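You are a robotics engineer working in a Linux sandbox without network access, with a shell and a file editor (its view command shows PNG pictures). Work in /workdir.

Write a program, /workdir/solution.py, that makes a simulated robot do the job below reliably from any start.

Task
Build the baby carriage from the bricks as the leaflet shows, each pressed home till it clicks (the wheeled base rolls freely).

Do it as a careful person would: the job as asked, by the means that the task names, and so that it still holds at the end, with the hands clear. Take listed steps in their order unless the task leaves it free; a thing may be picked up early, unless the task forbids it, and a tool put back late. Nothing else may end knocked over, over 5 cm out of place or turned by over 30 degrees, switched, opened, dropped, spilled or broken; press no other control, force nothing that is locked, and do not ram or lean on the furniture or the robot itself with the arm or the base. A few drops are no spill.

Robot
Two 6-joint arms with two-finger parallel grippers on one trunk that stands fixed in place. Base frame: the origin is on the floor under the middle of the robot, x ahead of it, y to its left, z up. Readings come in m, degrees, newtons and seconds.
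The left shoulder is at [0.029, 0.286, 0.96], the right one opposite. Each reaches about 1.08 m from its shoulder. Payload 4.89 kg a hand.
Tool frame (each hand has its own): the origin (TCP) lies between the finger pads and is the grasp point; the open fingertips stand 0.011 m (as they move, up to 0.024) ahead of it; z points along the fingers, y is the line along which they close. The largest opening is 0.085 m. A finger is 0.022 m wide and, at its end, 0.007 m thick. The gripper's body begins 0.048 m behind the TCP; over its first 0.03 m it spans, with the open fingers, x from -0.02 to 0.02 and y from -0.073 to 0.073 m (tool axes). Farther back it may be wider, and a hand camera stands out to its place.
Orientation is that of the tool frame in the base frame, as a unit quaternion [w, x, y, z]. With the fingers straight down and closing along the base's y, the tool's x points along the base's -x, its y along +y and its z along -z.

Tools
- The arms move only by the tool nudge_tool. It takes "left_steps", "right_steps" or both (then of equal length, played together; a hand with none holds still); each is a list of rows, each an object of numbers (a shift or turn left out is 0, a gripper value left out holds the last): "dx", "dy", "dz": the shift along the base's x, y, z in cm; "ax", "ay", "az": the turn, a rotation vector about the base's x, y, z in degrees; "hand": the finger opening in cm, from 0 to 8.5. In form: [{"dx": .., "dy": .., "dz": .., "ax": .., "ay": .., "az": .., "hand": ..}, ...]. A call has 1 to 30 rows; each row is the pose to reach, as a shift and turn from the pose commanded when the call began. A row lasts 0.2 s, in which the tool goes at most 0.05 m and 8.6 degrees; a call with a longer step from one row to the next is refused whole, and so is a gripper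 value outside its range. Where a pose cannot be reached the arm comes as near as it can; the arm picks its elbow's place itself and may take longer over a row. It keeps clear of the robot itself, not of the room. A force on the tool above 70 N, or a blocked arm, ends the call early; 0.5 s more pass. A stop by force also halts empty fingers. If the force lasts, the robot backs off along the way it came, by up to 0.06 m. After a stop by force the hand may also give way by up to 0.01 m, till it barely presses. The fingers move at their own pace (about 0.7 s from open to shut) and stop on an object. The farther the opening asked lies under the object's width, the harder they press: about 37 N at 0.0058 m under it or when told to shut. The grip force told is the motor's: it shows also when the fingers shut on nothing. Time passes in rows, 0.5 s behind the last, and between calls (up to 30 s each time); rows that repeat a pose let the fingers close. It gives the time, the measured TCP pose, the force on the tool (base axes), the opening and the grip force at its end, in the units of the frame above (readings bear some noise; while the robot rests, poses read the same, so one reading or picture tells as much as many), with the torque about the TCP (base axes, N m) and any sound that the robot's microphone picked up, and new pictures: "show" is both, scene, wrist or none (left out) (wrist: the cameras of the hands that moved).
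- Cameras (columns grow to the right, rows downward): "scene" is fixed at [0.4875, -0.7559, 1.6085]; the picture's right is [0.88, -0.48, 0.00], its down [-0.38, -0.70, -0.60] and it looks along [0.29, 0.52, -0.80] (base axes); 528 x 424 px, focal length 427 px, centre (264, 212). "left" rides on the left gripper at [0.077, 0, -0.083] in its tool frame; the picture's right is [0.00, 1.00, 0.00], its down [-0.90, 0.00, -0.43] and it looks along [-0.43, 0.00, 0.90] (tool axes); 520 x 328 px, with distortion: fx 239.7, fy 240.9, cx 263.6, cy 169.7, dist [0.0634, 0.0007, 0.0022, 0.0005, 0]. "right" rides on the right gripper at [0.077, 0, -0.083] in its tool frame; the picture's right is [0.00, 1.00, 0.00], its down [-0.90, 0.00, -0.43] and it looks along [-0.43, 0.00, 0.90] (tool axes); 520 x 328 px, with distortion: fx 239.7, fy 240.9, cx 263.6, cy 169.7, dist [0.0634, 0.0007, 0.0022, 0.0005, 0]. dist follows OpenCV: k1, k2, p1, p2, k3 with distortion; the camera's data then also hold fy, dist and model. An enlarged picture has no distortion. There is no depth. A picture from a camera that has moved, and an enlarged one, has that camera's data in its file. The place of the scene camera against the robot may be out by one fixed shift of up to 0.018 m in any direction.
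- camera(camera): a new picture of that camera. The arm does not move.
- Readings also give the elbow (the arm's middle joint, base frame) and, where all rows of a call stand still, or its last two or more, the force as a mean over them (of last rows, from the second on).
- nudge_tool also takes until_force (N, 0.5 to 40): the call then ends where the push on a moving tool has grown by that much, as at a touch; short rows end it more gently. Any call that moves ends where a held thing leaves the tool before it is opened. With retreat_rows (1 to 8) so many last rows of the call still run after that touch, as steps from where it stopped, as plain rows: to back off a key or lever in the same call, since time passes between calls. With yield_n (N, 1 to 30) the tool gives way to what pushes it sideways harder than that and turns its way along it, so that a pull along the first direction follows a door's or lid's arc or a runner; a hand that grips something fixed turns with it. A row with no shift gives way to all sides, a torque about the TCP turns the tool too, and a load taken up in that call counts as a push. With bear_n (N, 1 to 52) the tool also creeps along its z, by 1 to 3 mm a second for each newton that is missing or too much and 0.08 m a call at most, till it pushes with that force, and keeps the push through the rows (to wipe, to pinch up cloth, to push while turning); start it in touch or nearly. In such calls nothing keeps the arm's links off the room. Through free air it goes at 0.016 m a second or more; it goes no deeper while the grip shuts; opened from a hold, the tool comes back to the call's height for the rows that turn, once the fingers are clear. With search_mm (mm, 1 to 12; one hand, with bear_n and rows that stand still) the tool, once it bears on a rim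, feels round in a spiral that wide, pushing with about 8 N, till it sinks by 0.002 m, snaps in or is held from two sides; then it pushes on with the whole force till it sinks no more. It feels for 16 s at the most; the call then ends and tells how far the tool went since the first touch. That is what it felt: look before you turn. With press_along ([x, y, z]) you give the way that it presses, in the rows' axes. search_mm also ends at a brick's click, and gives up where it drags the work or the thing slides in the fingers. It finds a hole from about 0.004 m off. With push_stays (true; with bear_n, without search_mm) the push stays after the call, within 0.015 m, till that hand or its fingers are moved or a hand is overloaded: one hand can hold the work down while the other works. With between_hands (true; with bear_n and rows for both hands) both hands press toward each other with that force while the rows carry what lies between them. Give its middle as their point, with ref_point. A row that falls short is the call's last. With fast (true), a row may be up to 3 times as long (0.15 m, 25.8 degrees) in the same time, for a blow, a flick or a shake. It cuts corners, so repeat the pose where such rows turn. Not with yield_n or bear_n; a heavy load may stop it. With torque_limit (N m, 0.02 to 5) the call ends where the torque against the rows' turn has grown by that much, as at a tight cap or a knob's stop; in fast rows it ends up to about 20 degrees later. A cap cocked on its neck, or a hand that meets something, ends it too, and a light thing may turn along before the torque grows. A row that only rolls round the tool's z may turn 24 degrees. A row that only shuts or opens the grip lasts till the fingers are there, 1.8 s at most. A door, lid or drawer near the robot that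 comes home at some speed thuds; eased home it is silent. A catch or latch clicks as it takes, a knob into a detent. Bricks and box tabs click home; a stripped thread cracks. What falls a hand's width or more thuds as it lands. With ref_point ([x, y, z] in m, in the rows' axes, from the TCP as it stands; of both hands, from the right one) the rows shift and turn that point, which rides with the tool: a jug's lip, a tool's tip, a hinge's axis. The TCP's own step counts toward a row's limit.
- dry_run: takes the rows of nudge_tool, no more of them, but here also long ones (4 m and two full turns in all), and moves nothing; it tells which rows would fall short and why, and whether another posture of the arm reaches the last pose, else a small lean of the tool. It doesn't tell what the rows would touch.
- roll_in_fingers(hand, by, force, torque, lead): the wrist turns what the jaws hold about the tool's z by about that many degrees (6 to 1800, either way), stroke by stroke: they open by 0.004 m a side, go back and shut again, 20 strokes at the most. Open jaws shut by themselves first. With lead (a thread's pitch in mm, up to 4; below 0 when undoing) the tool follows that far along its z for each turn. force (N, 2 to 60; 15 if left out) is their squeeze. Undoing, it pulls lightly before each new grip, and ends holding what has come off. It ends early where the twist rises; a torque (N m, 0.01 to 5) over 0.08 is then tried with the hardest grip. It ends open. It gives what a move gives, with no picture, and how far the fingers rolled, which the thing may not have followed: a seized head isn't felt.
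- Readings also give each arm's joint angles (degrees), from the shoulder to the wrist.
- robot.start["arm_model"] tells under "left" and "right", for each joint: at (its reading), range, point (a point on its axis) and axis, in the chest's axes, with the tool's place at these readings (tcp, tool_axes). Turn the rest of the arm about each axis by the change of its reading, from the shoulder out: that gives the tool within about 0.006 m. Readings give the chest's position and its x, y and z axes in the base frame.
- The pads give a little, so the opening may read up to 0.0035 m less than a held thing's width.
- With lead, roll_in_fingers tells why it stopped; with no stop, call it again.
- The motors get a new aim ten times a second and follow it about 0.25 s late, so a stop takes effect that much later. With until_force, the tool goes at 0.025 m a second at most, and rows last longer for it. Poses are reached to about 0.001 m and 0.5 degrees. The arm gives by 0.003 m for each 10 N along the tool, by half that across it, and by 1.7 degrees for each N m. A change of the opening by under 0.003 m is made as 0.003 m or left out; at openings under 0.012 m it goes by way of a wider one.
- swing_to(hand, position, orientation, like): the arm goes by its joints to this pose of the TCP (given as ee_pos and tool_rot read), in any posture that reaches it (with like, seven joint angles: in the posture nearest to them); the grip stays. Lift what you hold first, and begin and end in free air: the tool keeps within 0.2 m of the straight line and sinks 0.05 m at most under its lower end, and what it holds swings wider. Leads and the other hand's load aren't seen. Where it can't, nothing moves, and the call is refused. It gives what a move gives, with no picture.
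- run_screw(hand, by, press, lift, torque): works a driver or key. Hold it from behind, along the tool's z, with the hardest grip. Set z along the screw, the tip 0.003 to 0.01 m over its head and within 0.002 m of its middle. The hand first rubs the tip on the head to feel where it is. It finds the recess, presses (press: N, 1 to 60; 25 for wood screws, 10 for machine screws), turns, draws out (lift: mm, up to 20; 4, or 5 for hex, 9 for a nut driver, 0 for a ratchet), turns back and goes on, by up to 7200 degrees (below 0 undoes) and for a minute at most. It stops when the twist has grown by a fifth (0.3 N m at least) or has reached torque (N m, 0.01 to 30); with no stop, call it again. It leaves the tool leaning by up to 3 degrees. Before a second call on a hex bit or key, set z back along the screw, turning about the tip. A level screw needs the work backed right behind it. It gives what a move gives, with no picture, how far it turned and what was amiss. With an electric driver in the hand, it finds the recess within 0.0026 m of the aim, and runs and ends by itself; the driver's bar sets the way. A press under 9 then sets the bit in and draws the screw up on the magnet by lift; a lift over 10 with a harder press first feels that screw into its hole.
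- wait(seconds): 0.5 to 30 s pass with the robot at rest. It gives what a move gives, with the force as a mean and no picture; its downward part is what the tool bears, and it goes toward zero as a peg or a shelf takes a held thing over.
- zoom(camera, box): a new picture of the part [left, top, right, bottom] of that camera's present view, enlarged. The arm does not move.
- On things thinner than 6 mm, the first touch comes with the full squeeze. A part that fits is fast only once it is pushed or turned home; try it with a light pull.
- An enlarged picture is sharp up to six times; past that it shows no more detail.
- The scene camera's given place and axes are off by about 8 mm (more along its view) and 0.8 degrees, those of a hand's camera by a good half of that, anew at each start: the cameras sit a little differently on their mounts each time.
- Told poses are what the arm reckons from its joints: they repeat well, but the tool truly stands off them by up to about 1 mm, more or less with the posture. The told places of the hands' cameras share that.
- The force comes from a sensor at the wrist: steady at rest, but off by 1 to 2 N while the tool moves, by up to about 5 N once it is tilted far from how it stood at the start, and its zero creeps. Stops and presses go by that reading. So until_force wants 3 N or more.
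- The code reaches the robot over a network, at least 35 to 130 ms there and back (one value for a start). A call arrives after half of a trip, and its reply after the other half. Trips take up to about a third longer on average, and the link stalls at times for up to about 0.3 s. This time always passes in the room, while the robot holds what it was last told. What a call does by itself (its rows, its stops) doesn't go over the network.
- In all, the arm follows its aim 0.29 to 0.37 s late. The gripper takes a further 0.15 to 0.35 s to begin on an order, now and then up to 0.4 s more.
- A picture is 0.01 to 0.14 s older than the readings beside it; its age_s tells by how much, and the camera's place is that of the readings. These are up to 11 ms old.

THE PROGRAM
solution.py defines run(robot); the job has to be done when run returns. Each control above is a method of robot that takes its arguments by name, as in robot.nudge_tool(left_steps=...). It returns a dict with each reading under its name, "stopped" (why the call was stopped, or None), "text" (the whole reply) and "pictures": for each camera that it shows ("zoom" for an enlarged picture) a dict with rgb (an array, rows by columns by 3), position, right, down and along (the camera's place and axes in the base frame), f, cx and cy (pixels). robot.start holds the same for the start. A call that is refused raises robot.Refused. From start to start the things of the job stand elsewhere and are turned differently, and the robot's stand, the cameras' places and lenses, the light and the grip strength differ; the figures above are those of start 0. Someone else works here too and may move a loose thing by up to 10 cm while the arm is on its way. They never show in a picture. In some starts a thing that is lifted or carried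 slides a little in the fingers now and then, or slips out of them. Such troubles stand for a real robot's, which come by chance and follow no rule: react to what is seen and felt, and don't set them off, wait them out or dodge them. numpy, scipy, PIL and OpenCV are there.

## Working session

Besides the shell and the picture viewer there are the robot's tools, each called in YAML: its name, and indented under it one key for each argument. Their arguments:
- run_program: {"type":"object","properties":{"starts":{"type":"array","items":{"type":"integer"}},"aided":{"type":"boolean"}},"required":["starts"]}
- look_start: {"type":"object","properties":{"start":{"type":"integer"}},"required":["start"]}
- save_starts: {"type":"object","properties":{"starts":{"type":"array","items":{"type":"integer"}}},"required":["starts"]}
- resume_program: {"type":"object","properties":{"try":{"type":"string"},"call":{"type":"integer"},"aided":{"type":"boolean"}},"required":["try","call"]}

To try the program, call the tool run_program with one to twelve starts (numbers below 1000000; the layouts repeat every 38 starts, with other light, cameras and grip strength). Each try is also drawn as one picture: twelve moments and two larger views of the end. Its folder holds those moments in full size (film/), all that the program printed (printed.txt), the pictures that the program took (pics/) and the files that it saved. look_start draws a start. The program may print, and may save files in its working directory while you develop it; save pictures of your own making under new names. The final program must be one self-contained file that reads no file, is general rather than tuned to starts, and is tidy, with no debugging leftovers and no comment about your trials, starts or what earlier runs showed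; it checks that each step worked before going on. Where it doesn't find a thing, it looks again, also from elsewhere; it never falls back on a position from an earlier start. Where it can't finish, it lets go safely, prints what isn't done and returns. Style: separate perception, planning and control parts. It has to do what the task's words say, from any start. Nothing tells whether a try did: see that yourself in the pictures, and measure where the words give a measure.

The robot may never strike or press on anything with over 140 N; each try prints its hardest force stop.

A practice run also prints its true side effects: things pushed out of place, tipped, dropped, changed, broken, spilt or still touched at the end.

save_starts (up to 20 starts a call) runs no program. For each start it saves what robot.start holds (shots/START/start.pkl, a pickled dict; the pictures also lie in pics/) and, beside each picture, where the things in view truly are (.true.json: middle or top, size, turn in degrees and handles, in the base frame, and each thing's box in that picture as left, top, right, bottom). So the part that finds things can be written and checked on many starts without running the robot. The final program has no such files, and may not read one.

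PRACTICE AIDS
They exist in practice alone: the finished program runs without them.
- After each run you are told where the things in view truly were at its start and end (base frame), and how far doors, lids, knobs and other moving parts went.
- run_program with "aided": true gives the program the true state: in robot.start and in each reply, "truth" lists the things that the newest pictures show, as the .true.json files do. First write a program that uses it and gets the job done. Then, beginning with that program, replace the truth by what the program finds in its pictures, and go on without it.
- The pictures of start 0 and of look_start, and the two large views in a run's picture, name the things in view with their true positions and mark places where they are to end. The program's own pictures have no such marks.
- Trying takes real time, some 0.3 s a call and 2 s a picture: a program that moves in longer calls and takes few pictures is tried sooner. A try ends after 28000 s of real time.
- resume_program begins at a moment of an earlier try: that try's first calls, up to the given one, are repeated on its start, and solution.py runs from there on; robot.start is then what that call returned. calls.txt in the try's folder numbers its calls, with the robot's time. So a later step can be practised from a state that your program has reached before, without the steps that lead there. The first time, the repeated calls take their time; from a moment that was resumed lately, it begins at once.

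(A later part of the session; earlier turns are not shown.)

View /workdir/dev/v.png

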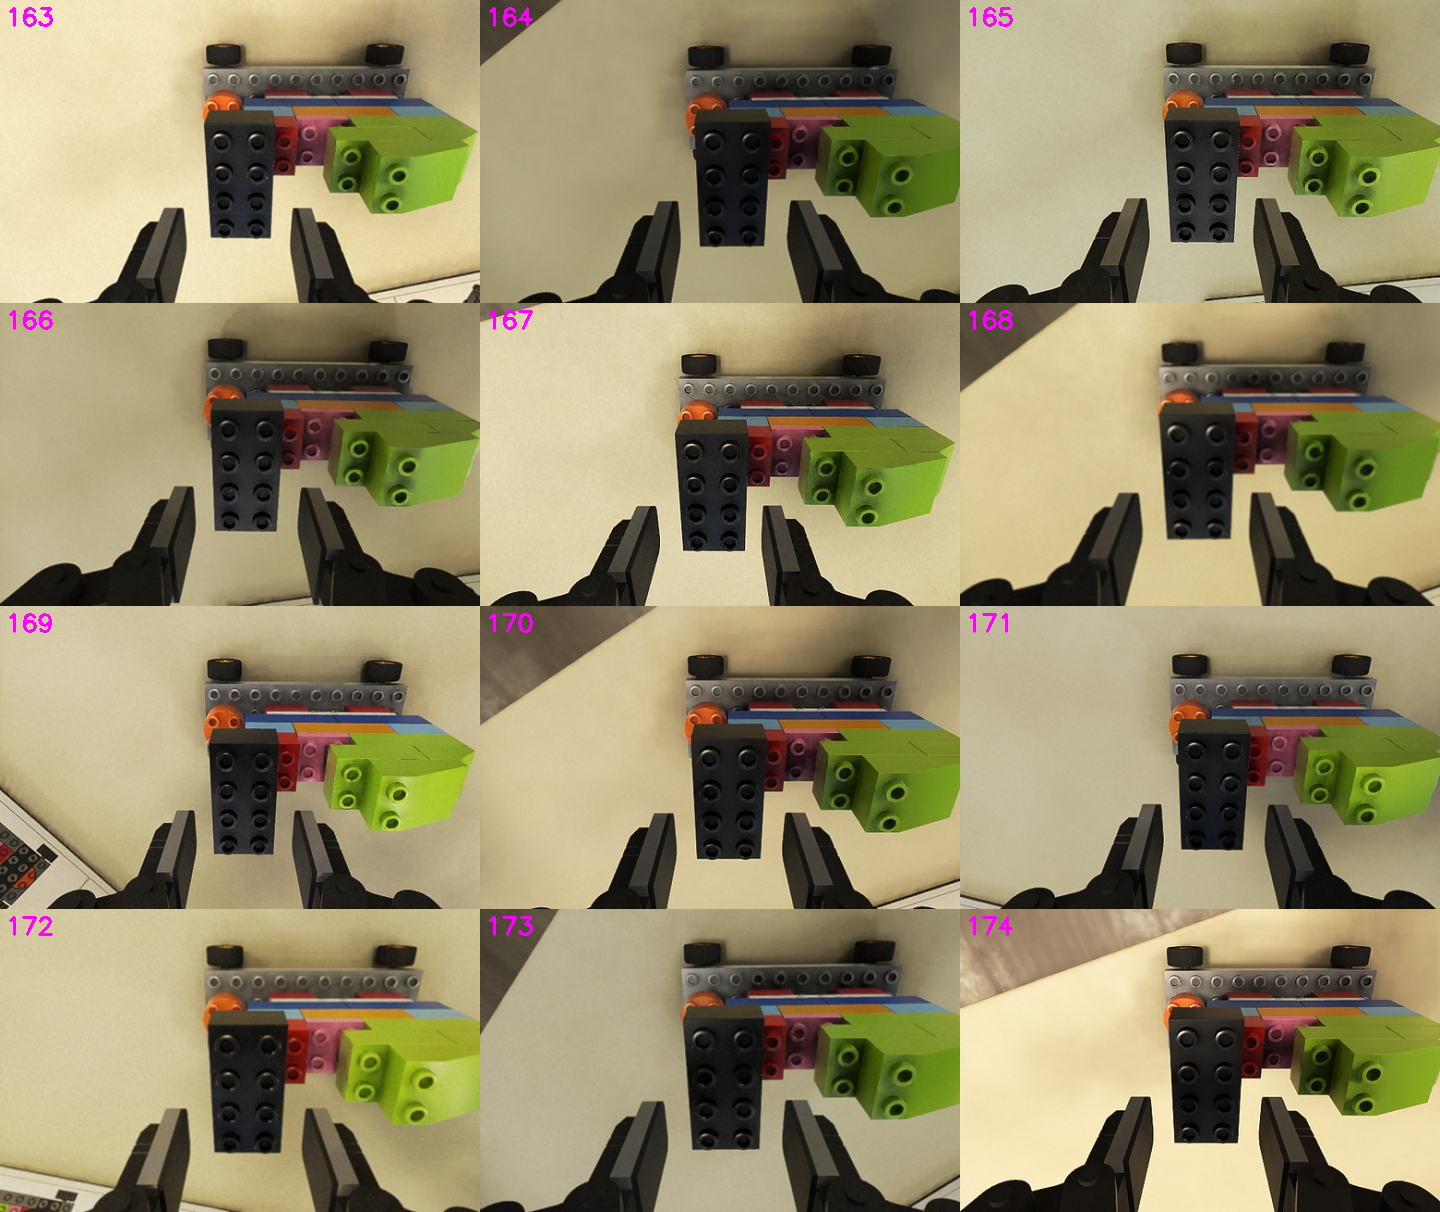

